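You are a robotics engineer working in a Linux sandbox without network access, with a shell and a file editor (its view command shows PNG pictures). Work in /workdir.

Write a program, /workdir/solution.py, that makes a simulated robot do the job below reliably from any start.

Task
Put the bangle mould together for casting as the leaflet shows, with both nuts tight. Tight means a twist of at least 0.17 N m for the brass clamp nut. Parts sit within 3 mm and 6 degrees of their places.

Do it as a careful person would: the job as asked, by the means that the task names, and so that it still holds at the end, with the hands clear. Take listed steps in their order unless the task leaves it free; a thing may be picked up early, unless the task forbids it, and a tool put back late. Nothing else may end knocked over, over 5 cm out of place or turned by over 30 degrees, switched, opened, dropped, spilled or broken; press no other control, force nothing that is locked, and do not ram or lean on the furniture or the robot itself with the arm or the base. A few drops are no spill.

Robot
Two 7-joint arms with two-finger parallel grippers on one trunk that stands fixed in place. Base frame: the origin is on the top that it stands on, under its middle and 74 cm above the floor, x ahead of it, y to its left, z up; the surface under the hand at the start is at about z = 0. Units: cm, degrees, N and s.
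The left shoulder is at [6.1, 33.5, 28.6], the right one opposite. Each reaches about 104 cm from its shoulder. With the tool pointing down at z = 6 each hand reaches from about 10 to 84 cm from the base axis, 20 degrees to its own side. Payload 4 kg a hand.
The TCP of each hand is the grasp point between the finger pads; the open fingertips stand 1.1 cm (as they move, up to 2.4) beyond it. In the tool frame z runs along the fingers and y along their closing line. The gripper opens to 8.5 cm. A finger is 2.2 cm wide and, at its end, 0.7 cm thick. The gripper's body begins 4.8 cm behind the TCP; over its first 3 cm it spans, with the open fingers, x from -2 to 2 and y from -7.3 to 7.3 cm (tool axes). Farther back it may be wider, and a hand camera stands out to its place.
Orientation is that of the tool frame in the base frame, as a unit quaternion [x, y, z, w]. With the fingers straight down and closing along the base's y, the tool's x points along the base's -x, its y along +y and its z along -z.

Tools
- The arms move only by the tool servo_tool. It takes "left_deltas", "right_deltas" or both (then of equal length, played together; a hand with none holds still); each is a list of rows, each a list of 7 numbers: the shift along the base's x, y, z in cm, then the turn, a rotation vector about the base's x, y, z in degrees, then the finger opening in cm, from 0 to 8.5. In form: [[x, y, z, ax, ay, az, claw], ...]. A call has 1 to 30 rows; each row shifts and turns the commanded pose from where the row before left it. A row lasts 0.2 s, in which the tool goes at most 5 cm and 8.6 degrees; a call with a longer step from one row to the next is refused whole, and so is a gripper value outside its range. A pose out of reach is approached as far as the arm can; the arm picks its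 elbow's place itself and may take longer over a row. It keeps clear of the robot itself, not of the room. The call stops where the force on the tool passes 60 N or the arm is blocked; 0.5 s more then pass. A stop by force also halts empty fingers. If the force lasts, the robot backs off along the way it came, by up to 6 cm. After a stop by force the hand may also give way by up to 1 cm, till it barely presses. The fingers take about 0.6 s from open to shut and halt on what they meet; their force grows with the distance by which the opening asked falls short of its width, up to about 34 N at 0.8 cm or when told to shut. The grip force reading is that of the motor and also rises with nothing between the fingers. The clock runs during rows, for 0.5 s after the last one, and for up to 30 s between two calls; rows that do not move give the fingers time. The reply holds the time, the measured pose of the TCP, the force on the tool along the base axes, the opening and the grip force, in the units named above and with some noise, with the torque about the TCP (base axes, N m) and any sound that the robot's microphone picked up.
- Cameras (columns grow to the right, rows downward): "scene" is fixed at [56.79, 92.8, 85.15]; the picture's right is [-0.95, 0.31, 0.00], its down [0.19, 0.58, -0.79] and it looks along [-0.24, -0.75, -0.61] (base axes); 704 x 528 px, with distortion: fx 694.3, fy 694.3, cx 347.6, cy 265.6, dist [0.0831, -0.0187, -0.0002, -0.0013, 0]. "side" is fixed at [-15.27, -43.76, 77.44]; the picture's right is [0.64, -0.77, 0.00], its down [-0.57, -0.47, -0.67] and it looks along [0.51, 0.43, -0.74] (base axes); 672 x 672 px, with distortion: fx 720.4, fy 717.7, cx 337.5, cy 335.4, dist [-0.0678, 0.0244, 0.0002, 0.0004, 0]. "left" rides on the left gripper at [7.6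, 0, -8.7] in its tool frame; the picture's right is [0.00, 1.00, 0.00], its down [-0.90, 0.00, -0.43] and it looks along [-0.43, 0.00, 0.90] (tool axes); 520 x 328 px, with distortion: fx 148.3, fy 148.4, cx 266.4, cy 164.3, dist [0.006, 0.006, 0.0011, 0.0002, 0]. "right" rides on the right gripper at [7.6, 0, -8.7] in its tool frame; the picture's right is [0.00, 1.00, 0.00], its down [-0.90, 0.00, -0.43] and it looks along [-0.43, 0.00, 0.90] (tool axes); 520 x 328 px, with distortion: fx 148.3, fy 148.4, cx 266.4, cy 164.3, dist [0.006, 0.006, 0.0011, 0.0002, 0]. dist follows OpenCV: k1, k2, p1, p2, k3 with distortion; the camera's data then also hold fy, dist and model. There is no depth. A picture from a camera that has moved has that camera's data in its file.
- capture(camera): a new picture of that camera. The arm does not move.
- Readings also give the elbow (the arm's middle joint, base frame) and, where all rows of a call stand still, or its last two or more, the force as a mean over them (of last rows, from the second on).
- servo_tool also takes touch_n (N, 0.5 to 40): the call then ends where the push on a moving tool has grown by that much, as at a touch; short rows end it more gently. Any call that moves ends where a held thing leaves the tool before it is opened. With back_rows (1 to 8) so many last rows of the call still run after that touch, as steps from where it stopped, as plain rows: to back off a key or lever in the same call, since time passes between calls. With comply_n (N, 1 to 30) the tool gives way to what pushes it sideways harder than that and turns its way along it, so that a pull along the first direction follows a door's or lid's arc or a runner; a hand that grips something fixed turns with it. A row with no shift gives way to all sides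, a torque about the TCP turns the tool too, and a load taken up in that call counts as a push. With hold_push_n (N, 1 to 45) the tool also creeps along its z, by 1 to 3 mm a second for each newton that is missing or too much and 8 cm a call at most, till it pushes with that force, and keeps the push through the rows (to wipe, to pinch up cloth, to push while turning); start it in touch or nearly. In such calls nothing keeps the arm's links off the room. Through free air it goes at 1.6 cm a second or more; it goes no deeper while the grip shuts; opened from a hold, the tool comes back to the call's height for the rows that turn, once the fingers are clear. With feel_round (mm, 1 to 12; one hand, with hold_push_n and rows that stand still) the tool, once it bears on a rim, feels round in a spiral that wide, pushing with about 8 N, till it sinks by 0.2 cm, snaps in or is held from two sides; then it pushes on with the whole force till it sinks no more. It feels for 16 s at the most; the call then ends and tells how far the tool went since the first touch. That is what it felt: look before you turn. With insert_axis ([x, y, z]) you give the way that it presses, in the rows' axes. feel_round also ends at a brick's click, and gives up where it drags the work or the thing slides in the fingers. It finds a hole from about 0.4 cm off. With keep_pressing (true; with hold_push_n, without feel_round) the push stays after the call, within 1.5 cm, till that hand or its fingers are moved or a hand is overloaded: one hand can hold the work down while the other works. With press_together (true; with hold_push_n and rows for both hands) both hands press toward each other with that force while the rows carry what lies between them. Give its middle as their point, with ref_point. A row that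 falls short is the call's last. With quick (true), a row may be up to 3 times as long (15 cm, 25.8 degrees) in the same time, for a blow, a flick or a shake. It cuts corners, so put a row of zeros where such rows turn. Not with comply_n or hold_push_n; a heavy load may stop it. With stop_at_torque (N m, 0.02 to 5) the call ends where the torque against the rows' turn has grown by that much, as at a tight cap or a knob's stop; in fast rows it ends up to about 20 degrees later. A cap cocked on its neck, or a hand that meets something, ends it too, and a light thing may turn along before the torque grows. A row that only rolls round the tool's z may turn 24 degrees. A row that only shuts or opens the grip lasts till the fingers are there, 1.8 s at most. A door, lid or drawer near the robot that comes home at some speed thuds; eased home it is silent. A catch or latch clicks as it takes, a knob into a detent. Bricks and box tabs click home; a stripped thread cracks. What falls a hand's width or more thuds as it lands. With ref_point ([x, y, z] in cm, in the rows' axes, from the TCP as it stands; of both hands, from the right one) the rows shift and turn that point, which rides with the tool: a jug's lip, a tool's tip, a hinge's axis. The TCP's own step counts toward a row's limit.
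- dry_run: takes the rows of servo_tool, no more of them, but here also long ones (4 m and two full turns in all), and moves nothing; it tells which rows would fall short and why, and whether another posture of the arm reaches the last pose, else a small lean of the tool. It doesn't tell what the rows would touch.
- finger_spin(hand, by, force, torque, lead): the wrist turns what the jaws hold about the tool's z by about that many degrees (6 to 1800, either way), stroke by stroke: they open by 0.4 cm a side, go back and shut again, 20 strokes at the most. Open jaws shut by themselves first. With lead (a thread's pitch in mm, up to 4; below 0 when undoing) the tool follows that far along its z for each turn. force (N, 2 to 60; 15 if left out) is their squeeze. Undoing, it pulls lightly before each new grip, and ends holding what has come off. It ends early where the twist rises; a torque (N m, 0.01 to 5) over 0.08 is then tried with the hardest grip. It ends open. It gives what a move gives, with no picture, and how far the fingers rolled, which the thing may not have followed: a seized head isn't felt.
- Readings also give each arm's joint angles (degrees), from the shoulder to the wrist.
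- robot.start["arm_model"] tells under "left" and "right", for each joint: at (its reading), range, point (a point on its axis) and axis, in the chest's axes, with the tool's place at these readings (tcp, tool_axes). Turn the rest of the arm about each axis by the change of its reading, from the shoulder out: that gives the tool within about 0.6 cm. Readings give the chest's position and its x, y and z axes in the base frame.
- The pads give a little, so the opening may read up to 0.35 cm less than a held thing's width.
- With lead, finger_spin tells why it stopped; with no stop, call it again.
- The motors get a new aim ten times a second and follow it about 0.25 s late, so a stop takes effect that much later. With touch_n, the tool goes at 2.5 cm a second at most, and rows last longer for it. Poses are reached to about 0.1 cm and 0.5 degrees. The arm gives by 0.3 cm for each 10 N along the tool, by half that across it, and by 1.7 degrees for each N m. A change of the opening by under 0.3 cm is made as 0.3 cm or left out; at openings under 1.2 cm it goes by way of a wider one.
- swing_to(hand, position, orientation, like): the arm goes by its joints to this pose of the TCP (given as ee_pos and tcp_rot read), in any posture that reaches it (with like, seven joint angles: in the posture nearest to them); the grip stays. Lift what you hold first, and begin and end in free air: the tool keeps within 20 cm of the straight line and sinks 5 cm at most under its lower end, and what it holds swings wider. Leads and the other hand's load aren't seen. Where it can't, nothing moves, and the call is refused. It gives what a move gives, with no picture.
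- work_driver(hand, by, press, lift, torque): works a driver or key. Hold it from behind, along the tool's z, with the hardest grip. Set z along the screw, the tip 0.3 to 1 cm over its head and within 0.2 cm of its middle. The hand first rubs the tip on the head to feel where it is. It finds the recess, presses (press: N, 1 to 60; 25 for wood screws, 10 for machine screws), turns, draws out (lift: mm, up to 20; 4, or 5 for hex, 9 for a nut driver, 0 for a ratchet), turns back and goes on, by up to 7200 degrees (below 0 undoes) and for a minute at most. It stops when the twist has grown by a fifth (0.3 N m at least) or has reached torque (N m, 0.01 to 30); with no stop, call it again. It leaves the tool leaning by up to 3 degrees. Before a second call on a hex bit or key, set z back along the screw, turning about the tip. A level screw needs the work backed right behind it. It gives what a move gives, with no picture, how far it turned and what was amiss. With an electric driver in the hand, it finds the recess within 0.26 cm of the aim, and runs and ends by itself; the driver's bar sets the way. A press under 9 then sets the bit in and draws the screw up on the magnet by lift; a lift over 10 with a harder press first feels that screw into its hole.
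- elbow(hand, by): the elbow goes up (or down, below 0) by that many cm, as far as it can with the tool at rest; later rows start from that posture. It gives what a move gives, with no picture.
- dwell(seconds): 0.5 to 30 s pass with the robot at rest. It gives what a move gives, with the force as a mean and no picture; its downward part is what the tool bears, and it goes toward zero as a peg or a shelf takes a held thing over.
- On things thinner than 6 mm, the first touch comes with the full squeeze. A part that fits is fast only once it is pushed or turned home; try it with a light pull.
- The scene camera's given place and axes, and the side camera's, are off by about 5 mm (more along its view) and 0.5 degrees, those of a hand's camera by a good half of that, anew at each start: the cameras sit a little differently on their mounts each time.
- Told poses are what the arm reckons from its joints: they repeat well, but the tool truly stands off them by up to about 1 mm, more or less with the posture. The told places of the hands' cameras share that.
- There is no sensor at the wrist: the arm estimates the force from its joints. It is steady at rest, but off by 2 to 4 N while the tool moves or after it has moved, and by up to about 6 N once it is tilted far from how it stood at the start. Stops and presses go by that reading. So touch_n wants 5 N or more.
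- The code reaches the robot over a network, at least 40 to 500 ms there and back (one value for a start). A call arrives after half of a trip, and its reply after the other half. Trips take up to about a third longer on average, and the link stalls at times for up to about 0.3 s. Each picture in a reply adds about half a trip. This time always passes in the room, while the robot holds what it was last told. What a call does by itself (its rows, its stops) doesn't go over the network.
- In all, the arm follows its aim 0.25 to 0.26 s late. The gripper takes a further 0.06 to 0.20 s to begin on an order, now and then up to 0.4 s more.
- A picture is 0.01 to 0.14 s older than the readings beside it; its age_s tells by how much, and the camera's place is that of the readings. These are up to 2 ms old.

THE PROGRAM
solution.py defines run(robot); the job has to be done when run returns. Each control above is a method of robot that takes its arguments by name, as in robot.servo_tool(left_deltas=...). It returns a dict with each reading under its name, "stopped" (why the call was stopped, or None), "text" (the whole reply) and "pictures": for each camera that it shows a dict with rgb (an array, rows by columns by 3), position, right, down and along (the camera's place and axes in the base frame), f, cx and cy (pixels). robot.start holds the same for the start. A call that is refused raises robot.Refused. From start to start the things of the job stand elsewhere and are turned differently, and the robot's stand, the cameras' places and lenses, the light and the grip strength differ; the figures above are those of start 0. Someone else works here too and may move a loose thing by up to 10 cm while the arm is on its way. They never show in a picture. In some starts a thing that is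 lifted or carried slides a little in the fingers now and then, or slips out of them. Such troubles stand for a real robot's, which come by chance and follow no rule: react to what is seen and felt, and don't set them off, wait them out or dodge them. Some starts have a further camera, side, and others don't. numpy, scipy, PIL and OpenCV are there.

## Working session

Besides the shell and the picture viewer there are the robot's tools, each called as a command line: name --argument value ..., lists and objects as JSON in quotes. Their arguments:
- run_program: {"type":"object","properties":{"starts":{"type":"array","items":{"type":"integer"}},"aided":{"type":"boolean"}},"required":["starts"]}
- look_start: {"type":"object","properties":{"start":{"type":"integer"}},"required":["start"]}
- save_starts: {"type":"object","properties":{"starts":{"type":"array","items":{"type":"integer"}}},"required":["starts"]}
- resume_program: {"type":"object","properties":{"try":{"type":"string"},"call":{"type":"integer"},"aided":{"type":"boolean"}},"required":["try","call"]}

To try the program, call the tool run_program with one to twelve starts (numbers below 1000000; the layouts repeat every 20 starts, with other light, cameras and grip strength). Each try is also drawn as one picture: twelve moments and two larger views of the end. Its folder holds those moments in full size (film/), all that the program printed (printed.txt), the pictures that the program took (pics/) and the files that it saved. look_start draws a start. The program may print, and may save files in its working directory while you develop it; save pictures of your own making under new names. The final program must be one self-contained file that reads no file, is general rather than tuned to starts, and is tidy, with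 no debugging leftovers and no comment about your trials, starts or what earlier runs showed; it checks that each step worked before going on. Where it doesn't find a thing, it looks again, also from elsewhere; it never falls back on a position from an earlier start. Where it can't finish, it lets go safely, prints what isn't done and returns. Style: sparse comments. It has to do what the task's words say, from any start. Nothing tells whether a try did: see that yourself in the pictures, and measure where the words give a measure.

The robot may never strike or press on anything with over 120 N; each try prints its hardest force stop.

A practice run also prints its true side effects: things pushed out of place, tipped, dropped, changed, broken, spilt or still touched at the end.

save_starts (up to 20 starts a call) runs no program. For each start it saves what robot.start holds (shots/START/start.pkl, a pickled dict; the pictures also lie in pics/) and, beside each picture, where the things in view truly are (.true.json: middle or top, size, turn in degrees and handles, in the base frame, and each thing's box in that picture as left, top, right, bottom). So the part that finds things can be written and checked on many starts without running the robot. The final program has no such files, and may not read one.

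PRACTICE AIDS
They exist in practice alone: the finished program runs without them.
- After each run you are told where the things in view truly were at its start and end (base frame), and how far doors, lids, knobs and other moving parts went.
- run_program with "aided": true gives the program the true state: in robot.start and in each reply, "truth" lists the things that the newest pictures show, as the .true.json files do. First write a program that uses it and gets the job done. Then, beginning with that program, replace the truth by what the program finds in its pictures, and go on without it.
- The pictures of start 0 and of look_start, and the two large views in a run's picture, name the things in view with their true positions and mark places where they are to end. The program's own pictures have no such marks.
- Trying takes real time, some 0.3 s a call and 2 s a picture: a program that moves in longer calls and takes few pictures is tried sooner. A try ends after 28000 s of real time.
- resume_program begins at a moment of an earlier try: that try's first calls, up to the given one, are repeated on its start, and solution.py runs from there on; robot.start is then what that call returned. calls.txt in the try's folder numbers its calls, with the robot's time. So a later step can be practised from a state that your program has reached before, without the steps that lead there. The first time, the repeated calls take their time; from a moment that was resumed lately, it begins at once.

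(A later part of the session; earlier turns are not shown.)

```bash
cd /workdir; cat src/c_parts.py src/d_plan.py
```

```text
# ---------------------------------------------------------------- the parts, each with its origin at its foot

STUD, STUD_TOP, BASE_TOP, PLATE_TOP = 4.9, 5.0, 1.2, 4.0
VENT_PORT, CONE_PORT = np.array([0, -3.43, 0.8]), np.array([0, 3.45, 0.8])


def drum(radius, low, high, x=0.0):
    levels = np.linspace(low, high, int((high - low) / 0.8) + 2)
    return np.concatenate([arc([x, 0, z], radius, int(6 + 6 * radius))[0] for z in levels])


def slab(corners, low, high):
    edge = joined([line([*a, 0], [*b, 0], 0) for a, b in zip(corners, corners[1:] + corners[:1])])[0][::2]
    edge = np.r_[edge, np.c_[corners, np.zeros(len(corners))]]
    return np.r_[edge + low * UP, edge + high * UP]


def block(x0, x1, y0, y1, low, high):
    return slab([(x0, y0), (x1, y0), (x1, y1), (x0, y1)], low, high)


class Grasp:
    """Where the fingers take a part: the point on its top, the width, the depth, and the closing line's turn from x."""

    def __init__(self, at, width, depth, turned=0.0, slack=1.2):
        self.at, self.width, self.depth, self.turned = np.array(at, float), width, depth, turned
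        self.pinch, self.opening = self.at - depth / 2 * UP, width + slack


class Kind:
    """A kind of part: its colour, its edges, its bulk as convex pieces, and its grasps, the best first."""

    def __init__(self, name, colour, shape, bulk, *grasps):
        self.name, self.colour, self.shape, self.bulk, self.grasps = name, colour, shape, bulk, grasps
        self.points = np.concatenate(bulk)
        self.middle, self.big = self.points.mean(0), np.ptp(self.points[:, 1]) > 5
        self.round = isinstance(shape, Turned)

    @property
    def period(self):
        """After how many degrees the outline repeats."""
        return 360 if self is SHELL else 180

    def makeshifts(self):
        """Skewed grasps for shifting a round part that lies on its side; the jaws turn it square as they shut."""
        best, skews = self.grasps[0], (-20, 20, -35, 35, -50, 50)
        return tuple(Grasp(best.at, best.width, best.depth, skew, 1.2 + abs(skew) / 14) for skew in skews)


SHELL_SIDE = [(0, 3.77), (0, 4.7), (4.4, 4.7), (5.8, 3.3), (5.8, 0)]

BASE = Kind('base', lambda v: (v.blue > -0.06) & (abs(v.red) < 0.15),
            Flat(rectangle(7, 5.2, 1.05), channels=[[1, 0, -1]]),
            [block(-7, 7, -5.2, 5.2, 0, BASE_TOP)] + [drum(0.25, BASE_TOP, STUD_TOP, s * STUD) for s in (-1, 1)])
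CORE = Kind('core', lambda v: (v.light > 1) & (v.blue > -0.12) & (abs(v.red) < 0.1),
            Turned([(3.12, 0), (3.12, 2), (0.76, 2.001), (0.76, 5.15), (0.65, 5.3)],
                   [(3.12, 2, 1), (3.12, 0, -1), (0.6, 0, -1)]),
            [np.r_[drum(3.15, 0, 2), drum(2, 2, 2)], drum(0.78, 2, 5.3)], Grasp((0, 0, 5.3), 1.55, 2.4))
CORE_RIM, CORE_TIPPED = Grasp((0, 0, 2), 6.24, 2.0), 126
SHELL = Kind('half shell', lambda v: (v.red > 0.1) & (v.blue > -0.03),
             Flat([line((a[0], s * a[1], 2), (b[0], s * b[1], 2)) for s in (-1, 1)
                   for a, b in zip(SHELL_SIDE, SHELL_SIDE[1:])]
                  + [arc([0, 0, 2], 3.77, 30, -86, 86), arc([STUD, 0, 2], 0.3, 10)]),
             [slab([(x, s * y) for x, y in piece], 0, 2) for s in (-1, 1)
              for piece in ([*SHELL_SIDE[:3], (2.3, 3)], [(2.3, 3), *SHELL_SIDE[2:], (3.77, 0)])],
             Grasp((4.7, 0, 2), 2.2, 1.15), *(Grasp((3.55, 3.55 * s, 2), 2.83, 1.15, 45 * s) for s in (-1, 1)))
PLATE = Kind('plate', lambda v: (v.red < -0.15) & (v.blue > 0.17),
             Flat(rectangle(5.8, 4.7, 0.8) + [arc([x, y, 0.8], r, 10) for x, y, r in (
                 (0, 0, 0.8), (STUD, 0, 0.3), (-STUD, 0, 0.3), (0, CONE_PORT[1], 0.36), (0, VENT_PORT[1], 0.22))]),
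             [block(-5.8, 5.8, -4.7, 4.7, 0, 0.8)] + [block(x, x + 0.6, -2.3, 2.3, 0.8, 2.2) for x in (-2.5, 1.9)],
             Grasp((0, 0, 2.2), 5.0, 1.1))
NUT = Kind('nut', lambda v: ((v.blue < np.clip(-0.2 - 2.2 * v.red, -0.6, -0.25)) & (v.red > -0.1)
                             & (v.red < 0.15 - 0.27 * v.blue)),
           Turned([(0.77, 0), (0.77, 1.42), (1.16, 1.44), (1.18, 2.5), (1.08, 2.6)],
                  [(0.3, 2.6, 1), (0.35, 0, -1), (0.77, 0, -1), (1.16, 1.44, -1)]),
           [drum(0.77, 0, 1.4), drum(1.18, 1.4, 2.6)], Grasp((0, 0, 2.6), 2.36, 1.0))
VENT = Kind('vent tube', lambda v: (v.red < -0.25) & (v.blue < -0.05),
            Turned([(0.2, 0), (0.24, 0.05), (0.24, 0.72), (0.6, 0.721), (0.6, 4)]),
            [drum(0.24, 0, 0.72), drum(0.6, 0.72, 4)], Grasp((0, 0, 4), 1.2, 1.7))
CONE = Kind('pouring cone', lambda v: (v.blue < -0.2) & (v.red > 0.42) & (v.red > 0.2 - 0.27 * v.blue),
            Turned([(0.36, 0), (0.41, 0.07), (0.41, 0.74), (0.76, 0.741), (0.76, 2), (1.51, 3.25), (1.51, 4.2)],
                   [(1.3, 4.2, 1)]),
            [drum(0.41, 0, 0.74), drum(0.76, 0.74, 2), np.r_[drum(0.76, 2, 2), drum(1.51, 3.25, 4.2)]],
            Grasp((0, 0, 4.2), 3.02, 1.4))


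class Part(Body):
    def __init__(self, kind, p, R):
        super().__init__(kind.shape, p, R)
        self.kind, self.fitted, self.shifted, self.tight = kind, kind is BASE, False, False

    @property
    def level(self):
        return self.R[2, 2] > 0.9999

    @property
    def upright(self):
        return self.R[2, 2] > 0.9

    @property
    def lying(self):
        return self.kind.round and abs(self.R[2, 2]) < 0.9

    @property
    def tipped(self):
        """Whether this is a core that lies with its rim over its stem."""
        return self.kind is CORE and self.R[2, 2] < 0.3

    @property
    def middle(self):
        return self.at(self.kind.middle)

    @property
    def heights(self):
        return self.at(self.kind.points)[:, 2]

    def hulls(self):
        return [self.at(piece) for piece in self.kind.bulk]

    def grasps(self, shifting):
        if self.tipped:
            return (CORE_RIM,) * shifting
        return self.kind.grasps + (self.kind.makeshifts() if self.lying and shifting else ())

    def handle(self, grasp):
        """The point at which the part is taken, and how far below it the fingertips go."""
        if self.upright or not self.kind.round:
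            return self.at(grasp.at), grasp.depth
        point = self.at(grasp.pinch)
        return point, min(1.1, point[2] - self.heights.min() - 0.15)

    def grips(self, grasp, yaws, lean):
        """Tool poses that take the part between the ends of the pads; the hand rolls to suit a tilted plate."""
        point, depth = self.handle(grasp)
        rolls = np.degrees(np.arctan2(frame(yaws)[:, :, 1] @ -self.R[:, 2], self.R[2, 2])) * (self.kind is PLATE)
        side = 1.0 if lean > 0 else -1.0
        corner = point + frame(yaws, 0, rolls) @ [side * max(0.0, 1.1 - 1.5 * np.sin(np.radians(abs(lean)))), 0, depth]
        return pose_at(corner - frame(yaws, lean, rolls) @ [1.1 * side, 0, tip_reach(grasp.width)], yaws, lean, rolls)


class Load:
    """A part as the jaws hold and square it: its pose in the tool's axes."""

    def __init__(self, part, grasp, tool_p, tool_R):
        self.part, self.kind, self.grasp = part, part.kind, grasp
        self.sure, self.seen, self.home, self.missed = part.level or not part.kind.big, None, None, False
        self.upright, self.origin = part.upright or self.kind.big, np.r_[part.middle[:2], part.heights.min()]
        R = tool_R.T @ part.R @ turn([0, 0, grasp.turned])
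        axis, across = unit(R[:, 2] * [1, 0, 1]), np.array([0, 1.0 if R[1, 0] > 0 else -1.0, 0])
        self.R = np.c_[across, np.cross(axis, across), axis] @ turn([0, 0, -grasp.turned])
        self.p = (part.at(grasp.pinch) - tool_p) @ tool_R * [1, 0, 1] - self.R @ grasp.pinch

    @property
    def points(self):
        return self.p + self.kind.points @ self.R.T

    @property
    def lean(self):
        """The tool's lean at which the part stands upright."""
        return np.degrees(np.arctan2(-self.R[0, 2], -self.R[2, 2]))

    @property
    def tilt(self):
        """How far from upright the part is to be put down; a nut or a core is stood up as far as it can be."""
        if self.kind is CORE:
            short = abs(self.lean - np.clip(self.lean, -55, 40))
            return short if short < 53 else CORE_TIPPED
        if self.upright or (self.kind is NUT and abs(self.lean) < 60):
            return 0
        return 90 if abs(self.lean) < 152 else 180

    def follow(self, tool_p, tool_R):
        self.part.p, self.part.R = tool_p + tool_R @ self.p, tool_R @ self.R

    def leave(self, tool_p, tool_R):
        """Take the part to be let go here; a core that stands on the edge of its foot settles on it."""
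        self.follow(tool_p, tool_R)
        part = self.part
        if self.kind is CORE and not part.tipped:
            edge = part.at(self.kind.points[part.heights.argmin()])
            part.p, part.R = edge + CORE_RIM.width / 2 * heading(bearing(part.p - edge)), np.eye(3)

    def yaw_for(self, part_yaw):
        return wrap(part_yaw + bearing(self.R[1]) - 90)

    def over(self, place, yaws):
        """The tool pose, or rows of them, that stands the part at the place."""
        return pose_at(place - frame(yaws, self.lean) @ self.p, yaws, self.lean)

    def laid(self, spot, yaws):
        """Tool poses that put the part down at the spot."""
        lean = self.lean - self.tilt * np.sign(self.lean)
        points = self.points @ frame(yaws, lean).transpose(0, 2, 1)
        return pose_at(spot - np.c_[points.mean(1)[:, :2], points[..., 2].min(1)], yaws, lean)


def hand_boxes(opening):
    """Lower and upper corners of boxes round one half of the hand, in its own axes; the pads come first."""
    half, tip = opening / 2, tip_reach(opening)
    return np.array([[(-1.1, half, tip - 0.8), (1.1, half + 1, tip)],
                     [(-1.1, half, tip - 3.8), (1.1, half + 1.45, tip - 0.8)],
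                     [(-1.9, half, -4.8), (1.9, half + 2.6, tip - 3.8)],
                     [(-2, -1, -8.5), (2, 7.3, -3.5)],
                     [(6.8, -1, -12), (10.2, 2, -8.5)],
                     [(-5.8, -1, -19), (8.2, 5, -8.5)]])


# ---------------------------------------------------------------- getting about

EVERY_WAY = np.arange(0, 360, 15.0)


class Bench:
    """The two arms and the parts between them."""

    def __init__(self, robot):
        self.robot = robot
        self.parts, self.blocked, self.vacated = [], [], []
        self.arms = [Arm(robot, side, self.blocked) for side in ('left', 'right')]
        # Till the room is measured, the arms keep to a narrow space.
        self.leaflet, self.sides = np.array([[38.0, -60, 0], [38.0, 60, 0]]), [46.0, 46.0]

    def other(self, arm):
        return self.arms[1 - self.arms.index(arm)]

    def rest(self, arm):
        pose = pose_at([28, 34 * arm.sign, 25], 180)
        return pose, arm.postures(pose[None])[0]

    def links(self, arm, joints):
        p, _, points, _ = arm.chain(joints)
        shoulder, elbow, wrist = points[:, 1:2], points[:, 3:4], points[:, 5:6]
        steps = np.linspace(0, 1, 5)[:, None]
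        return np.concatenate([(shoulder + elbow) / 2, elbow + (wrist - elbow) * steps,
                               wrist + (p[:, None] - wrist) * steps[1:3] * 0.8], 1)

    def obstacles(self, skip):
        """Balls (x, y, z, radius) that stand for the parts, the arms' columns and the two ends of the leaflet."""
        end = np.array([(x, 0, z) for z in range(0, 27, 2) for x in np.arange(z / 2, 19, 3)])
        groups = [(part.at(part.kind.points), 0.0) for part in self.parts if part is not skip]
        groups += [(arm.shoulder + np.arange(0, 26, 2)[:, None] * UP, 5.2) for arm in self.arms]
        groups += [(corner + end, 1.2) for corner in self.leaflet]
        return np.concatenate([np.c_[points, np.full(len(points), radius)] for points, radius in groups])

    def clearance(self, arm, joints, opening, skip=None, load=None):
        """The least gap that rows of joint angles leave to the parts and the room."""
        p, R = arm.chain(joints)[:2]
        boxes = hand_boxes(opening)
        corners = np.concatenate([box(b[:, 0], (b[1, 1], -b[1, 1]), b[:, 2]) for b in boxes])
        if load is not None:
            boxes = np.r_[boxes, [[load.min(0), [load[:, 0].max(), abs(load[:, 1]).max(), load[:, 2].max()]]]]
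        hand = p[:, None] + corners @ R.transpose(0, 2, 1)
        body = np.concatenate([hand, self.links(arm, joints)], 1)
        thick = np.r_[np.zeros(len(corners)), np.full(body.shape[1] - len(corners), 5.0)]
        x, y, z = body.transpose(2, 0, 1)
        idle = self.other(arm)
        pose, parked = self.rest(idle)
        beside = np.r_[self.links(idle, parked[None])[0], [pose[:3] + 4 * UP, pose[:3] + 10 * UP]]
        foot_x, foot_y, _ = self.leaflet.T
        short, past = np.interp(y, foot_y, foot_x) - x, np.maximum(foot_y[0] - y, y - foot_y[1])
        limits = [np.maximum(0.9 * (short + z / 2), past) - 1, short + 17, self.sides[0] - y, self.sides[1] + y,
                  np.hypot(x, y) - 10, np.linalg.norm(body[:, :, None] - beside, axis=3).min(2) - 10]
        gaps = [np.min(limits, 0) - thick, (z - thick - 1.7)[:, 16:]]
        obstacles = self.obstacles(skip)
        local = (obstacles[:, :3] - p[:, None]) @ R
        local[..., 1] = abs(local[..., 1])
        for low, high in boxes:
            apart = np.linalg.norm(local - np.clip(local, low, high), axis=2) - obstacles[:, 3]
            gaps.append(np.where(apart > 0.1, apart, -5))
        return np.min([gap.min(1) for gap in gaps], 0)

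    def choose(self, arm, poses, opening, skip, extra=0.0, load=None):
        """The cost, pose and joint angles of the best of the poses."""
        for pose, radius in self.blocked:
            alike = (abs((frame(*poses[:, 3:].T) * frame(*pose[3:])).sum(1))[:, 1:] > [0.9, 0.97]).all(1)
            extra = extra + 6.0 * alike * (np.linalg.norm(poses[:, :2] - pose[:2], axis=1) < radius)
        joints = arm.postures(poses)
        cost = strain(joints) + np.repeat(np.broadcast_to(extra, len(poses)), 6)
        able = np.flatnonzero(np.isfinite(cost))
        if len(able):
            gap = self.clearance(arm, joints[able], opening, skip, load)
            cost[able] += np.where(gap < 0.1, np.inf, 3 * np.maximum(0, 1.5 - gap))
        best = cost.argmin()
        return cost[best], poses[best // 6], joints[best]

    def handiest(self, poses, opening, extra, skip=None):
        """The hand, pose and joint angles that serve best for one of the poses."""
        cost, pose, joints, arm = min(((*self.choose(arm, poses, opening, skip, extra), arm) for arm in self.arms),
                                      key=lambda option: option[0])
        if not np.isfinite(cost):
            raise Trouble(f'no hand gets to the {skip.kind.name if skip else "mould"}')
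        return arm, pose, joints

    def lowest(self, arm, p, R):
        """The least height of the fingertips and the load at rows of tool poses."""
        points = np.r_[box((-1.1, 1.1), (-5, 5), (2.5,)), arm.load.points if arm.load else np.zeros((0, 3))]
        return (p[:, 2] + points @ R[:, 2].T).min()

    def leg(self, arm, start, end):
        """The clearance and the raised ends (poses, joint angles) of the best swing between two stances."""
        held, load = (arm.load.part, arm.load.points) if arm.load else (None, None)
        best = (-np.inf,)
        for height in (9, 10, 11, 12, 14, 16, 19, 22, 26, 30, 35):
            ends = np.array([raised(pose, max(0, height - pose[2])) for pose, _ in (start, end)])
            angles = arm.reach(ends, np.array([start[1], end[1]]))
            if (abs(angles) < arm.limits + [[3], [-2]]).all():
                path = np.linspace(*angles, 25)
                p, R = arm.chain(path)[:2]
                way = unit(p[-1] - p[0])
                stray = np.linalg.norm(p - p[0] - np.outer((p - p[0]) @ way, way), axis=1).max()
                gap = min(1.5, self.clearance(arm, path, arm.opening, held, load).min(), self.lowest(arm, p, R) - 5,
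                          19 - stray, p[:, 2].min() - ends[:, 2].min() + 5)
                best = max(best, (gap - height / 50, ends, angles[1]), key=lambda option: option[0])
                if gap == 1.5:
                    break
        return best

    def routes(self, arm, end):
        """Series of swings to a stance, the clearest first: direct, or by way of a stance in the open."""
        start = arm.aim, arm.joints
        routes = [[self.leg(arm, start, end)]]
        if routes[0][0][0] > 0:
            yield routes.pop()
        poses = np.concatenate([pose_at([28, y * arm.sign, 22], EVERY_WAY[::4]) for y in (5, 22)])
        for between in zip(poses, arm.postures(poses)[::6]):
            if np.isfinite(strain(between[1][None])):
                routes.append([self.leg(arm, start, between), self.leg(arm, between, end)])
        rated = [(min(leg[0] for leg in route) - 0.3 * len(route), route) for route in routes]
        yield from (route for gap, route in sorted(rated, key=lambda option: -option[0])[:4] if gap > -4)

    def travel(self, arm, pose, joints):
        """Go up, swing over as low as is safe, and come down at the pose."""
        if not np.array_equal(pose, self.rest(arm)[0]):
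            self.park(self.other(arm))
        for route in self.routes(arm, (pose, joints)):
            note('   route', *[f'{leg[0]:.1f} z{leg[1][1, 2]:.0f}' for leg in route])
            try:
                for _, ends, angles in route:
                    if abs(ends[0, 2] - arm.p[2]) > 0.2:
                        arm.go(ends[0])
                    arm.swing(ends[1], angles)
            except Refusal:
                if ends is route[0][1]:
                    continue
                break
            if ends[1, 2] > pose[2] + 0.2:
                arm.go(pose)
            return
        self.blocked.append((pose, 12))
        raise Refusal(f'the {arm.side} arm has no clear way')

    def park(self, arm):
        pose, joints = self.rest(arm)
        if np.linalg.norm(arm.p - pose[:3]) > 2 or abs(arm.joints - joints).max() > 30:
            self.travel(arm, pose, joints)

    def plan(self, part, seat):
        """The cost, hand, grasp, pose and joint angles that serve best for carrying the part to the seat."""
        kind, lying, best = part.kind, part.lying, (np.inf,)
        ideal = 0 if part.upright or not kind.round or (lying and not seat and kind in (VENT, CONE)) else -40
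        leans = sorted(np.arange(-55, 56, 5.0), key=lambda lean: abs(lean + 0.1 - ideal))
        for grasp, lean in itertools.product(part.grasps(not seat), leans):
            slant = abs(lean - ideal) / 15 if ideal else abs(lean) / 8 + 2 * bool(lean)
            slant += 8 * bool(grasp.turned) + abs(grasp.turned) / 10
            if slant > best[0] or (abs(lean) > 40 and part.upright):
                continue
            across = grasp.turned + (bearing(part.R[:, 2]) if lying else part.yaw + 90)
            groups = [EVERY_WAY] if kind.round and not lying else across + np.array([[0.0], [180.0]])
            swept = box((-1.1, 1.1), (grasp.opening / 2,), (0, 2.4)) if lying and grasp.turned else None
            for arm, yaws in itertools.product(self.arms, groups):
                cost, grip, joints = self.choose(arm, part.grips(grasp, yaws, lean), grasp.opening, part,
                                                 slant + max(0.0, -arm.sign * part.p[1]) / 4, swept)
                if cost < best[0]:
                    cost += self.landing(arm, Load(part, grasp, grip[:3], frame(*grip[3:])), seat)[0]
                if cost < best[0]:
                    best = (cost, arm, grasp, grip, joints)
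        return best

    def spots(self, load):
        """Places that are known to be flat and roomy enough for the load."""
        return self.vacated[-2 * load.kind.big:] or [load.origin]

    def landing(self, arm, load, seat, yaws=EVERY_WAY, spot=None):
        """The cost, pose and joint angles for bringing the load to a seat or, with none, to a free spot."""
        opening = load.grasp.width + 0.6
        if seat:
            poses = load.over(seat.p + seat.short * UP, yaws if load.kind.round else [load.yaw_for(seat.yaw)])
            return self.choose(arm, poses, opening, load.part, np.inf if abs(load.lean) > 65 else 0.0)
        poses = np.concatenate([load.laid(spot, yaws) for spot in (self.spots(load) if spot is None else [spot])])
        extra = np.maximum(0, -arm.sign * poses[:, 1]) / 4
        extra += load.tilt / 12 if load.kind in (NUT, CORE) else 15 * (load.tilt == 180)
        return self.choose(arm, poses, opening, load.part, extra, load.points)
```

```bash
cd /workdir; cat src/e_find.py; w/n.sh 051_start187 | head -150
```

```text
# ---------------------------------------------------------------- finding parts

SURE, LIKELY, POSSIBLE = 0.65, 0.4, 0.27
LEAFLET_WIDTH = 42


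def distinct(guesses, count, apart):
    """The best of the (score, place, ...) guesses that are not near a better one."""
    kept = []
    for guess in sorted(guesses, key=lambda guess: -guess[0]):
        if len(kept) < count and all(np.linalg.norm((guess[1] - other[1])[:2]) > apart for other in kept):
            kept.append(guess)
    return kept


def around(point, radius):
    return point[:2] + np.array([[-radius], [radius]])


def edge_field(views, grid, channels):
    """The directions of the edges that the pictures show at the grid's points, as doubled angles."""
    field, count = 0, 0
    for view in views:
        pixels = view.project(grid)
        seen = cv2.erode(view.sample(view.clear, pixels), np.ones((7, 7))) > 0.99
        dy, dx = np.gradient(cv2.GaussianBlur(view.sample(view.rgb, pixels), (0, 0), 1.1) @ channels.T, axis=(0, 1))
        edge = ((dx + 1j * dy) ** 2).sum(-1)
        field, count = field + seen * edge / (abs(edge) + 12), count + seen
    field = field / np.maximum(count, 1)
    return np.stack([field.real, field.imag], -1).astype(np.float32)


def level_guesses(kind, views, area, heights, count):
    """Level poses at which the part's top face has edges all round."""
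    points, tangents = kind.shape.outline(1000 * UP + 0.1)
    guesses, cell = [], 0.25 if kind.big else 0.12
    rim = int(np.hypot(*(points - kind.middle)[:, :2].T).max() / cell) + 4
    xs, ys = (np.arange(low - rim * cell, high + rim * cell, cell) for low, high in area.T)
    for z in heights:
        grid = np.stack(np.meshgrid(xs, ys, z + np.percentile(points[:, 2], 75)), -1)[:, :, 0]
        field = edge_field(views, grid, kind.shape.channels)
        for yaw in [0] if kind.round else range(0, kind.period, 4):
            R = turn([0, 0, yaw])
            column, row, _ = np.round((points - kind.middle) @ R.T / cell).astype(int).T + rim
            doubled = 2 * np.radians(bearing((tangents @ R.T).T))
            kernel = np.zeros((2 * rim + 1, 2 * rim + 1, 2), np.float32)
            np.add.at(kernel, (row, column), -np.c_[np.cos(doubled), np.sin(doubled)] / len(points))
            score = cv2.matchTemplate(field, kernel, cv2.TM_CCORR)
            for i, j in np.argwhere((score > 0.15) & (score == cv2.dilate(score, np.ones((15, 15))))):
                guesses.append((score[i, j], np.array([xs[j + rim], ys[i + rim], z + kind.middle[2]]), R))
    return [Part(kind, middle - R @ kind.middle, R) for _, middle, R in distinct(guesses, count, 6 * cell)]


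def overlap(part, stencils):
    """How well the part's outline covers its colour, in the pictures that glare has spoilt least."""
    shares = []
    for view in stencils:
        shape = view.paint(part.hulls())
        if (shape & view.clear).sum() > 0.5 * shape.sum() > 0:
            near = (cv2.dilate(shape.astype(np.uint8), np.ones((13, 13))) > 0) & view.clear
            shares.append((shape & view.mask & near).sum() / ((shape | view.mask) & near).sum())
    return np.mean(np.sort(shares)[len(shares) // 3:]) if shares else 0.0


def colour_spots(kind, stencils, area, count):
    """Places at which the pictures agree on the part's colour."""
    masks, spots = [(view.mask & view.clear).astype(np.uint8) for view in stencils], []
    for view, mask in zip(stencils, masks):
        _, _, stats, centres = cv2.connectedComponentsWithStats(mask)
        for centre in centres[1:][np.argsort(-stats[1:, 4])[:10]]:
            spots.append(view.at_height(np.tile(centre, (28, 1)), np.linspace(0.6, 7.4, 28)))
    spots, blur = np.reshape(spots, (-1, 3)), 25 if kind.big else 3 * kind.grasps[0].width ** 0.5
    spots = spots[((spots[:, :2] > area[0]) & (spots[:, :2] < area[1])).all(1)]
    for _ in range(count if len(spots) else 0):
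        votes, seen = 0, 1.0
        for view, mask in zip(stencils, masks):
            pixels = view.project(spots)
            votes += np.sqrt(view.sample(cv2.GaussianBlur(np.float32(mask), (0, 0), blur), pixels))
            seen += view.sample(view.clear, pixels)
        spot = spots[(votes / seen).argmax()]
        if (votes / seen).max() < 0.15:
            return
        yield spot
        for view, mask in zip(stencils, masks):
            mask[grown(view.paint([spot + kind.points - kind.middle]), 4)] = 0


def climb(part, stencils):
    """Shift and turn the part step by step, wherever that makes it cover its colour better."""
    best = overlap(part, stencils)
    for size, step, sign in itertools.product((1, 1, 0.6, 0.4), np.diag([1, 1, 1.2, 12, 12, 12]), (1, -1)):
        candidate = Part(part.kind, *part.moved(size * sign * step))
        cover = overlap(candidate, stencils)
        if cover > best:
            best, part.p, part.R = cover, candidate.p, candidate.R


def turned_guesses(kind, stencils, spot):
    """The attitudes in which the part covers its colour best at the spot; a small one either end first."""
    if kind.round:
        slopes = (35, 85, CORE_TIPPED) if kind is CORE else (35, 85)
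        tilts, yaws = [(0, 0), (180, 0), *itertools.product(slopes, range(0, 360, 24))], [0]
    else:
        tilts, yaws = [(0, 0), *itertools.product((20, 45), range(0, 360, 60))], range(0, kind.period, 20)
    turns = [turn(tilt * heading(way)) @ turn([0, 0, yaw]) for tilt, way in tilts for yaw in yaws]
    parts = sorted((Part(kind, spot - R @ kind.middle, R) for R in turns), key=lambda part: -overlap(part, stencils))
    guesses, rests, half = [], np.array([0, 35, 90 if kind is VENT else 76, 180]), kind.grasps[0].at / 2
    for part in parts[:5]:
        part.pivot, part.freedom = kind.middle, np.array([1, 1, 1, 20, 20, 20])
        if kind.big:
            climb(part, stencils)
        fit([part], stencils, (10, 8, 6, 4, 3))
        if kind.big:
            guesses.append(part)
        for axis in () if kind.big else (part.R[:, 2], -part.R[:, 2]):
            tilt = rests[abs(rests - np.degrees(np.arccos(axis[2]))).argmin()]
            R = turn(tilt * heading(bearing(axis) + 90))
            if all(other.R[:, 2] @ R[:, 2] < 0.98 for other in guesses):
                guesses.append(Part(kind, part.at(half) - R @ half, R))
    return guesses


def polish(guess, views, stencils):
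    """The guess fitted to the pictures, and rated. It stays level unless a tilt fits clearly better."""
    kind, fits = guess.kind, [guess]
    for tilt in [0] if kind is BASE else [0, 15]:
        part = Part(kind, fits[-1].p, fits[-1].R)
        part.pivot, part.freedom = kind.middle, np.array([1, 1, 0.7 * (kind is not BASE), tilt, tilt, 10])
        fit([part], views, (6, 4, 3, 2, 2) if kind.big else (4, 3, 2, 2))
        sunk = max(0.0, -0.3 - part.heights.min())
        part.cover = overlap(part, stencils)
        doubt = (0.16 if part.R[2, 2] > 0.7 and not kind.big else 0.06) * bool(tilt or 0.7 < part.R[2, 2] < 0.9)
        doubt += 0.15 * (kind is VENT and part.R[2, 2] < -0.9)
        part.rating = part.match + (0.2 if kind.big else 0.5) * (part.cover - 0.8) - doubt - sunk / 2
        part.rating -= max(0.0, 0.4 - part.cover) * kind.big
        part.rating *= part.seen > 0.15
        fits.append(part)
    return max(fits[1:], key=lambda part: part.rating)


def face_ports(plate, views):
    """Turn the plate's frame round if the larger, darker port lies on the wrong side."""
    def shade(port):
        hole = np.concatenate([arc(port, radius, 12)[0] for radius in (0.15, 0.27, 0.36)])
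        pixels = [view.project(plate.at(np.r_[hole, arc(port, 0.75, 12)[0]])) for view in views]
        blues = np.array([view.sample(view.rgb[..., 2], at) for view, at in zip(views, pixels)])
        seen = np.array([view.sample(view.clear, at).min() > 0.99 for view, at in zip(views, pixels)])
        return blues[:, :len(hole)].mean(1) / np.maximum(np.median(blues[:, len(hole):], 1), 1), seen

    (large, seen), (small, also_seen) = shade(CONE_PORT), shade(VENT_PORT)
    note('   ports', large, small, seen & also_seen)
    if (large - small)[seen & also_seen].sum() > 0:
        plate.R = plate.R @ turn([0, 0, 180])


def face_spigot(vent, views, hints):
    """Turn a lying tube end for end if its spigot shows at the other end; where it is hidden, the hints decide."""
    def shown(part):
        spigot, body = part.hulls()
        pixels = [VENT.colour(view) & view.clear & view.paint([spigot]) & ~grown(view.paint([body]), 1)
                  for view in views]
        return np.sum(pixels) + sum(2 * hint.R[:, 2] @ part.R[:, 2] for hint in hints)

    other = Part(VENT, vent.at(4.72 * UP), vent.R @ turn([180, 0, 0]))
    note('   spigot', shown(vent), shown(other))
    if abs(vent.R[2, 2]) < 0.5 and shown(other) > shown(vent) + 3:
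        vent.p, vent.R = other.p, other.R


def locate(kind, views, area, heights, count=1, hints=(), least=LIKELY):
    """Up to so many parts of a kind within the area (two corners), the surest first."""
    stencils = [view.stencil(kind) for view in views]
    found = [polish(hint, views, stencils) for hint in hints]

    def best(above):
        rated = [(part.rating, part.middle, part) for part in found if part.rating > above]
        return [part for _, _, part in distinct(rated, count, 2.0)]

    if kind.big:
        found += [polish(guess, views, stencils) for guess in level_guesses(kind, views, area, heights, count + 2)]
    for spot in colour_spots(kind, stencils, area, count + 1) if kind is not BASE else ():
        if sum(part.upright for part in best(SURE)) == count:
            break
        levels = np.arange(0, max(1.0, spot[2] - kind.middle[2] + 1), 0.5)
        guesses = level_guesses(kind, views, around(spot, 2), levels, 2)
        for over in (0, 1) if kind.round else ():
            guesses.append(Part(kind, np.r_[spot[:2], 0.3 + kind.shape.height * over], turn([180 * over, 0, 0])))
        here = [polish(guess, views, stencils) for guess in guesses]
        if not any(part.rating > SURE for part in here):
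            here += [polish(guess, views, stencils) for guess in turned_guesses(kind, stencils, spot)]
        found += here
    for part in found[:len(hints)]:
        part.rating = max(part.rating + 0.08, part.match - 0.12)
    note('   locate', kind.name, *[f'{g.at(kind.middle)} t{np.degrees(np.arccos(np.clip(g.R[2, 2], -1, 1))):.0f} y{g.yaw if g.upright else bearing(g.R[:, 2]):.1f} r{g.rating:.2f} m{g.match:.2f} c{g.cover:.2f};' for g in sorted(found, key=lambda g: -g.rating)[:count + 1]])
    parts = best(least)
    if parts and kind is PLATE:
        face_ports(parts[0], views)
    if parts and kind is VENT:
        face_spigot(parts[0], views, hints)
    return parts


def find_leaflet(views):
    """The two ends of the leaflet's foot, a long step from wood to paper; None if it does not show."""
    ys, xs = np.meshgrid(np.arange(-55, 55, 0.25), np.arange(32, 60, 0.25))
    best, ends = 0.7, None
    for slope in np.arange(-0.16, 0.17, 0.01):
        grid, steps, seen = np.stack([xs + slope * ys, ys, 0 * ys], -1), 0, 0
        for view in views:
            pixels = view.project(grid)
            clear = cv2.erode(view.sample(view.clear, pixels), np.ones((7, 7))) > 0.99
            step = gaussian_filter1d(view.sample(view.blue, pixels), 1.5, axis=0, order=1)
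            steps, seen = steps + clear * np.tanh(np.maximum(100 * step, 0) - 0.5), seen + clear
        score = cv2.blur(steps / np.maximum(seen, 1), (4 * LEAFLET_WIDTH, 1))
        if score.max() > best:
            middle, half = grid.reshape(-1, 3)[score.argmax()], np.array([slope, 1, 0]) * LEAFLET_WIDTH / 2
            best, ends = score.max(), np.array([middle - half, middle + half])
    return ends


def table_edge(views, sign):
    """How far to one side the table's top is seen to run on without a long edge."""
    ys = np.arange(42, 66, 0.25)
    grid = np.stack(np.meshgrid(np.arange(3, 48, 0.5), sign * ys, 0), -1)[:, :, 0]
    steps, seen = 0, 0
    for view in views:
        pixels = view.project(grid)
        clear = cv2.erode(view.sample(view.clear, pixels), np.ones((9, 1))) > 0.99
        step = gaussian_filter1d(np.log(view.sample(view.rgb, pixels) + 4), 3, axis=0, order=1)
        steps, seen = steps + clear * np.linalg.norm(step, axis=2), seen + clear
    plain = (steps < 0.02 * seen).mean(1) > 0.2
    return ys[np.r_[plain[:-1], False].argmin()] - 0.5
#6 179.1 SURVEY
#6 179.1 route 1.3 z22
#8 182.9 route 1.3 z22
#10 185.0 route 1.3 z25
#12 188.0 route 1.3 z22
#14 192.0 route 1.3 z22
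#16 194.2 route 1.3 z25
#18 197.1 room [ 53.28 -26. -0. 52.02 16. 0. ] [np.float64(57.5), np.float64(62.25)]
#18 197.1 locate half shell [40.16 25.95 1.54] t0 y-90.4 r0.86 m0.90 c0.61; [40.11 16.32 1.57] t0 y89.8 r0.81 m0.85 c0.61; [ 40.01 -21.46 0.54] t0 y90.0 r-0.10 m0.54 c0.00;
#18 197.1 locate plate [ 39.99 -24.75 1.54] t0 y89.8 r0.83 m0.80 c0.95; [ 30.22 -20.04 1.4 ] t0 y89.8 r-0.07 m0.49 c0.00;
#18 197.1 ports [0.68 0. 0. ] [0.34 0. 0. ] [ True False False]
#18 197.1 locate base [37.42 -1.47 1.51] t0 y102.4 r0.75 m0.73 c0.93; [ 30.1 -27.53 1.51] t0 y90.1 r0.57 m0.65 c0.44;
#18 197.1 route 1.3 z9
#20 209.2 route 1.3 z9
#22 214.9 route 1.3 z9
#24 220.4 route 1.3 z9
#26 226.0 height [39.79 12.91 0.48] 0.9341251352751258 [np.float64(0.791723280488985)] [-0.35 0.18 0.11 0.04 0.05 -0.18]
#26 226.0 calib left [-0.36 0.19 0.07 0.08 0.1 -0.19] [39.79 12.91 0.5 ] 89.8981880893581 0.9485517170323429
#26 226.0 locate half shell [39.99 25.8 1.47] t0 y-90.3 r0.93 m0.96 c0.63; [40. 16.23 1.42] t0 y89.7 r0.75 m0.83 c0.42; [38.98 23.75 1.2 ] t0 y-87.1 r0.04 m0.32 c0.24;
#26 226.0 locate plate [ 39.89 -24.98 1.3 ] t0 y89.9 r0.83 m0.81 c0.94; [ 40.98 -26.13 1.27] t0 y-0.1 r0.48 m0.47 c0.83;
#26 226.0 ports [0.73 0.73 0.73] [0.4 0.36 0.4 ] [ True True True]
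#26 226.0 locate base [37.33 -1.51 1.51] t0 y102.6 r0.83 m0.80 c0.94; [ 40.35 -26.07 1.51] t0 y90.0 r0.16 m0.51 c0.18;
#26 226.0 route 1.3 z25
#27 238.5 route 1.3 z9
#29 246.2 route 1.3 z9
#31 251.7 route 1.3 z9
#33 257.2 route 1.3 z9
#35 262.8 height [ 39.81 -24.97 0.48] 0.9376788826577734 [np.float64(0.8534409016660346)] [-0.27 0.04 0.05 0.06 0.3 -0.24]
#35 262.8 calib right [-0.23 0.02 0.07 0. 0.15 -0.22] [ 39.81 -24.98 0.5 ] -89.98855002950847 0.9675465661711444
#35 262.8 locate base [37.13 -1.56 1.51] t0 y102.7 r0.84 m0.81 c0.93; [ 40.25 -23.92 1.51] t0 y90.1 r0.20 m0.45 c0.25;
#35 262.8 locate core [35.88 8.36 3.48] t0 y0.0 r0.33 m0.37 c0.61; [ 7.68 33.2 2.33] t0 y0.0 r0.30 m0.34 c0.60;
#35 262.8 locate half shell [39.83 25.82 1.46] t0 y-90.2 r0.81 m0.84 c0.62; [39.8 16.19 1.44] t0 y90.1 r0.74 m0.79 c0.52; [42.81 27.93 1.51] t0 y-19.0 r0.23 m0.43 c0.30;
#35 262.8 locate plate [ 39.76 -24.98 1.31] t0 y90.0 r0.85 m0.82 c0.95; [ 39.58 -22.21 4.27] t0 y90.1 r0.35 m0.36 c0.75;
#35 262.8 ports [0.67 0. 0. 0.74 0.73 0.72] [0.37 0. 0. 0.42 0.36 0.36] [ True False False True True True]
#35 262.8 locate nut [ 31.89 -26.93 1.98] t0 y-0.0 r0.80 m0.82 c0.76; [ 31.89 -26.93 1.98] t0 y-0.0 r0.80 m0.82 c0.76; [ 38.4 -33.96 1.9 ] t0 y0.0 r0.77 m0.81 c0.71;
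#35 262.8 locate vent tube [ 31.28 -22.35 2.51] t0 y0.0 r0.88 m0.84 c0.87; [ 31.28 -22.35 2.51] t0 y0.0 r0.87 m0.84 c0.87;
#35 262.8 spigot 2 2
#35 262.8 locate pouring cone [ 28.27 -18.51 3.24] t0 y-0.0 r0.74 m0.71 c0.85; [ 28.25 -18.55 3.1 ] t0 y0.0 r0.69 m0.66 c0.86;
#35 262.8 route 1.3 z25
#36 297.8 route 1.3 z22
#38 303.1 route 1.3 z22
#40 305.2 route 1.3 z25
#42 308.2 route 1.3 z25
#43 310.8 route 1.3 z22
#45 316.1 route 1.3 z22
#47 318.2 route 1.3 z25
#49 321.2 track base [-0.01 0.06 0. ] -0.04 m0.80 s1.00
#49 321.2 locate core [51.52 -9.51 6.71] t65 y175.9 r0.29 m0.33 c0.61; [51.67 -9.75 6.17] t70 y-179.3 r0.24 m0.28 c0.61;
#49 321.2 locate half shell [39.81 25.84 1.4 ] t0 y-90.2 r0.87 m0.90 c0.67; [39.81 25.85 1.41] t1 y-90.3 r0.81 m0.90 c0.67; [39.8 16.21 1.41] t0 y89.9 r0.81 m0.87 c0.51;
#49 321.2 locate plate [ 39.77 -24.95 1.27] t0 y90.0 r0.90 m0.86 c0.95; [40.66 27.24 0.76] t0 y0.1 r-0.14 m0.42 c0.00;
#49 321.2 ports [0.77 0.75 0.83 0.58 0.7 0.73] [0.42 0.55 0.61 0. 0.36 0.42] [ True True True False True True]
#49 321.2 locate nut [ 38.38 -33.92 1.93] t0 y-0.0 r0.77 m0.85 c0.63; [ 38.38 -33.92 1.93] t0 y-0.0 r0.77 m0.85 c0.62; [ 38.42 -34.36 1.7 ] t0 y-0.0 r0.59 m0.68 c0.62;
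#49 321.2 locate vent tube [ 31.27 -22.35 2.41] t0 y0.0 r0.88 m0.86 c0.84; [ 31.27 -22.35 2.41] t0 y0.0 r0.88 m0.86 c0.83;
#49 321.2 spigot 2 0
#49 321.2 locate pouring cone [ 28.29 -18.48 3.11] t0 y0.0 r0.72 m0.68 c0.88; [ 28.28 -18.51 3.08] t0 y0.0 r0.71 m0.67 c0.88;
#49 321.2 TROUBLE the core is not to be found
#49 321.2 route 1.3 z22
#51 354.7 route 1.3 z22
#53 356.8 route 1.3 z25
#55 359.8 route 1.3 z25
#56 364.6 route 1.3 z22
#58 368.0 route 1.3 z22
#60 370.1 route 1.3 z25
#62 373.1 track base [ 0.02 -0.04 0. ] 0.03 m0.84 s0.47
#62 373.1 locate core [37.84 16.75 4.86] t52 y91.9 r0.44 m0.48 c0.60; [35.42 7.66 5.03] t0 y0.0 r0.42 m0.48 c0.53;
#62 373.1 locate half shell [39.82 16.1 1.51] t0 y89.9 r0.90 m0.96 c0.48; [39.82 16.1 1.51] t0 y89.9 r0.90 m0.96 c0.48; [39.82 16.1 1.51] t0 y89.9 r0.90 m0.96 c0.48;
#62 373.1 locate plate [ 39.77 -24.95 1.29] t0 y90.1 r0.94 m0.92 c0.93; [ 39.77 -24.94 1.28] t1 y89.9 r0.89 m0.93 c0.93;
#62 373.1 ports [0. 0. 0. 1.01 0.79 0.74] [0. 0. 0. 0.7 0.56 0.43] [False False False False True True]
#62 373.1 locate nut [ 38.4 -33.93 1.89] t0 y0.0 r0.71 m0.78 c0.65; [ 38.4 -33.93 1.88] t0 y0.0 r0.71 m0.78 c0.65; [ 31.87 -26.95 1.89] t0 y-0.0 r0.70 m0.83 c0.54;
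#62 373.1 locate vent tube [ 31.28 -22.36 2.5 ] t0 y0.0 r0.85 m0.84 c0.82; [ 31.28 -22.36 2.5 ] t0 y0.0 r0.85 m0.84 c0.82;
#62 373.1 spigot 0 0
#62 373.1 locate pouring cone [ 28.26 -18.48 3.36] t0 y-0.0 r0.72 m0.69 c0.86; [ 28.26 -18.48 3.37] t0 y-0.0 r0.71 m0.68 c0.86;
#62 373.1 PICK core left [ 37.77 19.14 7.68 91.87 -35. -0. ] [ -7.28 34. 0. 131.55 -65.77 38.77 156.62] 
#62 373.1 route 1.3 z25
#63 407.9 route 1.3 z13
#69 420.0 locate core [36.44 8.86 3.04] t111 y48.6 r0.82 m0.81 c0.86; [36.43 8.85 3.03] t111 y48.5 r0.81 m0.80 c0.86;
#69 420.0 TROUBLE the core keeps moving
#69 420.0 PICK core left [ 36.13 8.51 4.42 48.6 -40. 0. ] [ 12.32 48.01 0. 107.52 -43.03 55.4 153.91] RELAY 
#69 420.0 route 1.3 z11
#75 436.3 locate core [36.42 8.83 2.98] t111 y48.9 r0.95 m0.86 c0.86; [36.42 8.83 2.98] t111 y48.9 r0.95 m0.86 c0.86;
#82 455.5 in hand [-0.59 0. 0.6 ] -0.8 0.83 [0.78 0.83]
#82 455.5 shift 3.5 [ 31.09 19.51 3.68 135. 40. 0. ]
#82 455.5 route 1.2 z14
#88 473.6 TROUBLE the core lies awkwardly
#88 473.6 PICK core left [ 30.57 20.06 6.03 180. 0. 0. ] [ 27.53 24.86 0. 136.46 0.01 18.68 -27.53] 
#88 473.6 route 1.3 z11
#95 481.9 locate core [30.19 20.5 2.5 ] t0 y0.0 r1.02 m0.92 c0.88; [30.19 20.5 2.5 ] t0 y0.0 r1.02 m0.92 c0.88;
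#101 491.7 in hand [-0.06 -0. 0.02] -0.0 0.93 [0.93 0.93]
#103 493.4 in hand [0. 0. 0.01] 0.0 0.94 [0.94 0.94]
#103 493.4 route 1.3 z12
#106 497.1 in hand [ 0.01 -0. 0.02] 0.0 0.91 [0.91 0.91]
#108 499.3 in hand [ 0.01 -0. 0.02] 0.0 0.91 [0.91 0.91]
#110 501.2 in hand [0. 0. 0.02] 0.0 0.93 [0.93 0.93]
#110 501.2 track base [0.02 0. 0. ] -0.07 m0.91 s0.86
#110 501.2 PLACE core [ 37.14 -1.54 6.58 135. -0.11 0. ] [ 47.82 38.43 0. 101.38 0.01 40.07 -2.83]
#112 503.2 in hand [0.01 0. 0.01] 0.0 0.89 [0.89 0.89]
#114 507.6 lowered 0 -0.0 [0. 0. 0.] 0.0
#116 510.8 route 1.3 z12
#122 516.0 track base [-0.02 0.01 0. ] 0.03 m0.89 s0.99
#122 516.0 locate core [37.14 -1.56 3.23] t0 y102.7 r0.95 m0.86 c0.84; [37.14 -1.56 3.23] t0 y102.7 r0.95 m0.86 c0.84;
#122 516.0 GAVE UP Traceback (most recent call last):
#122 516.0 File "solution.py", line 1758, in run
#122 516.0 job.assemble()
#122 516.0 ~~~~~~~~~~~~^^
#122 516.0 File "solution.py", line 1735, in assemble
#122 516.0 self.to_do()[0][1]()
#122 516.0 ~~~~~~~~~~~~~~~~~~^^
#122 516.0 File "solution.py", line 1777, in _attempt
#122 516.0 if kind is not CORE: raise SystemError('core done')
#122 516.0 ^^^^^^^^^^^^^^^^^^^^^^^^^^^^^^
#122 516.0 SystemError: core done
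#122 516.0 
#123 518.7 route 1.3 z25
```

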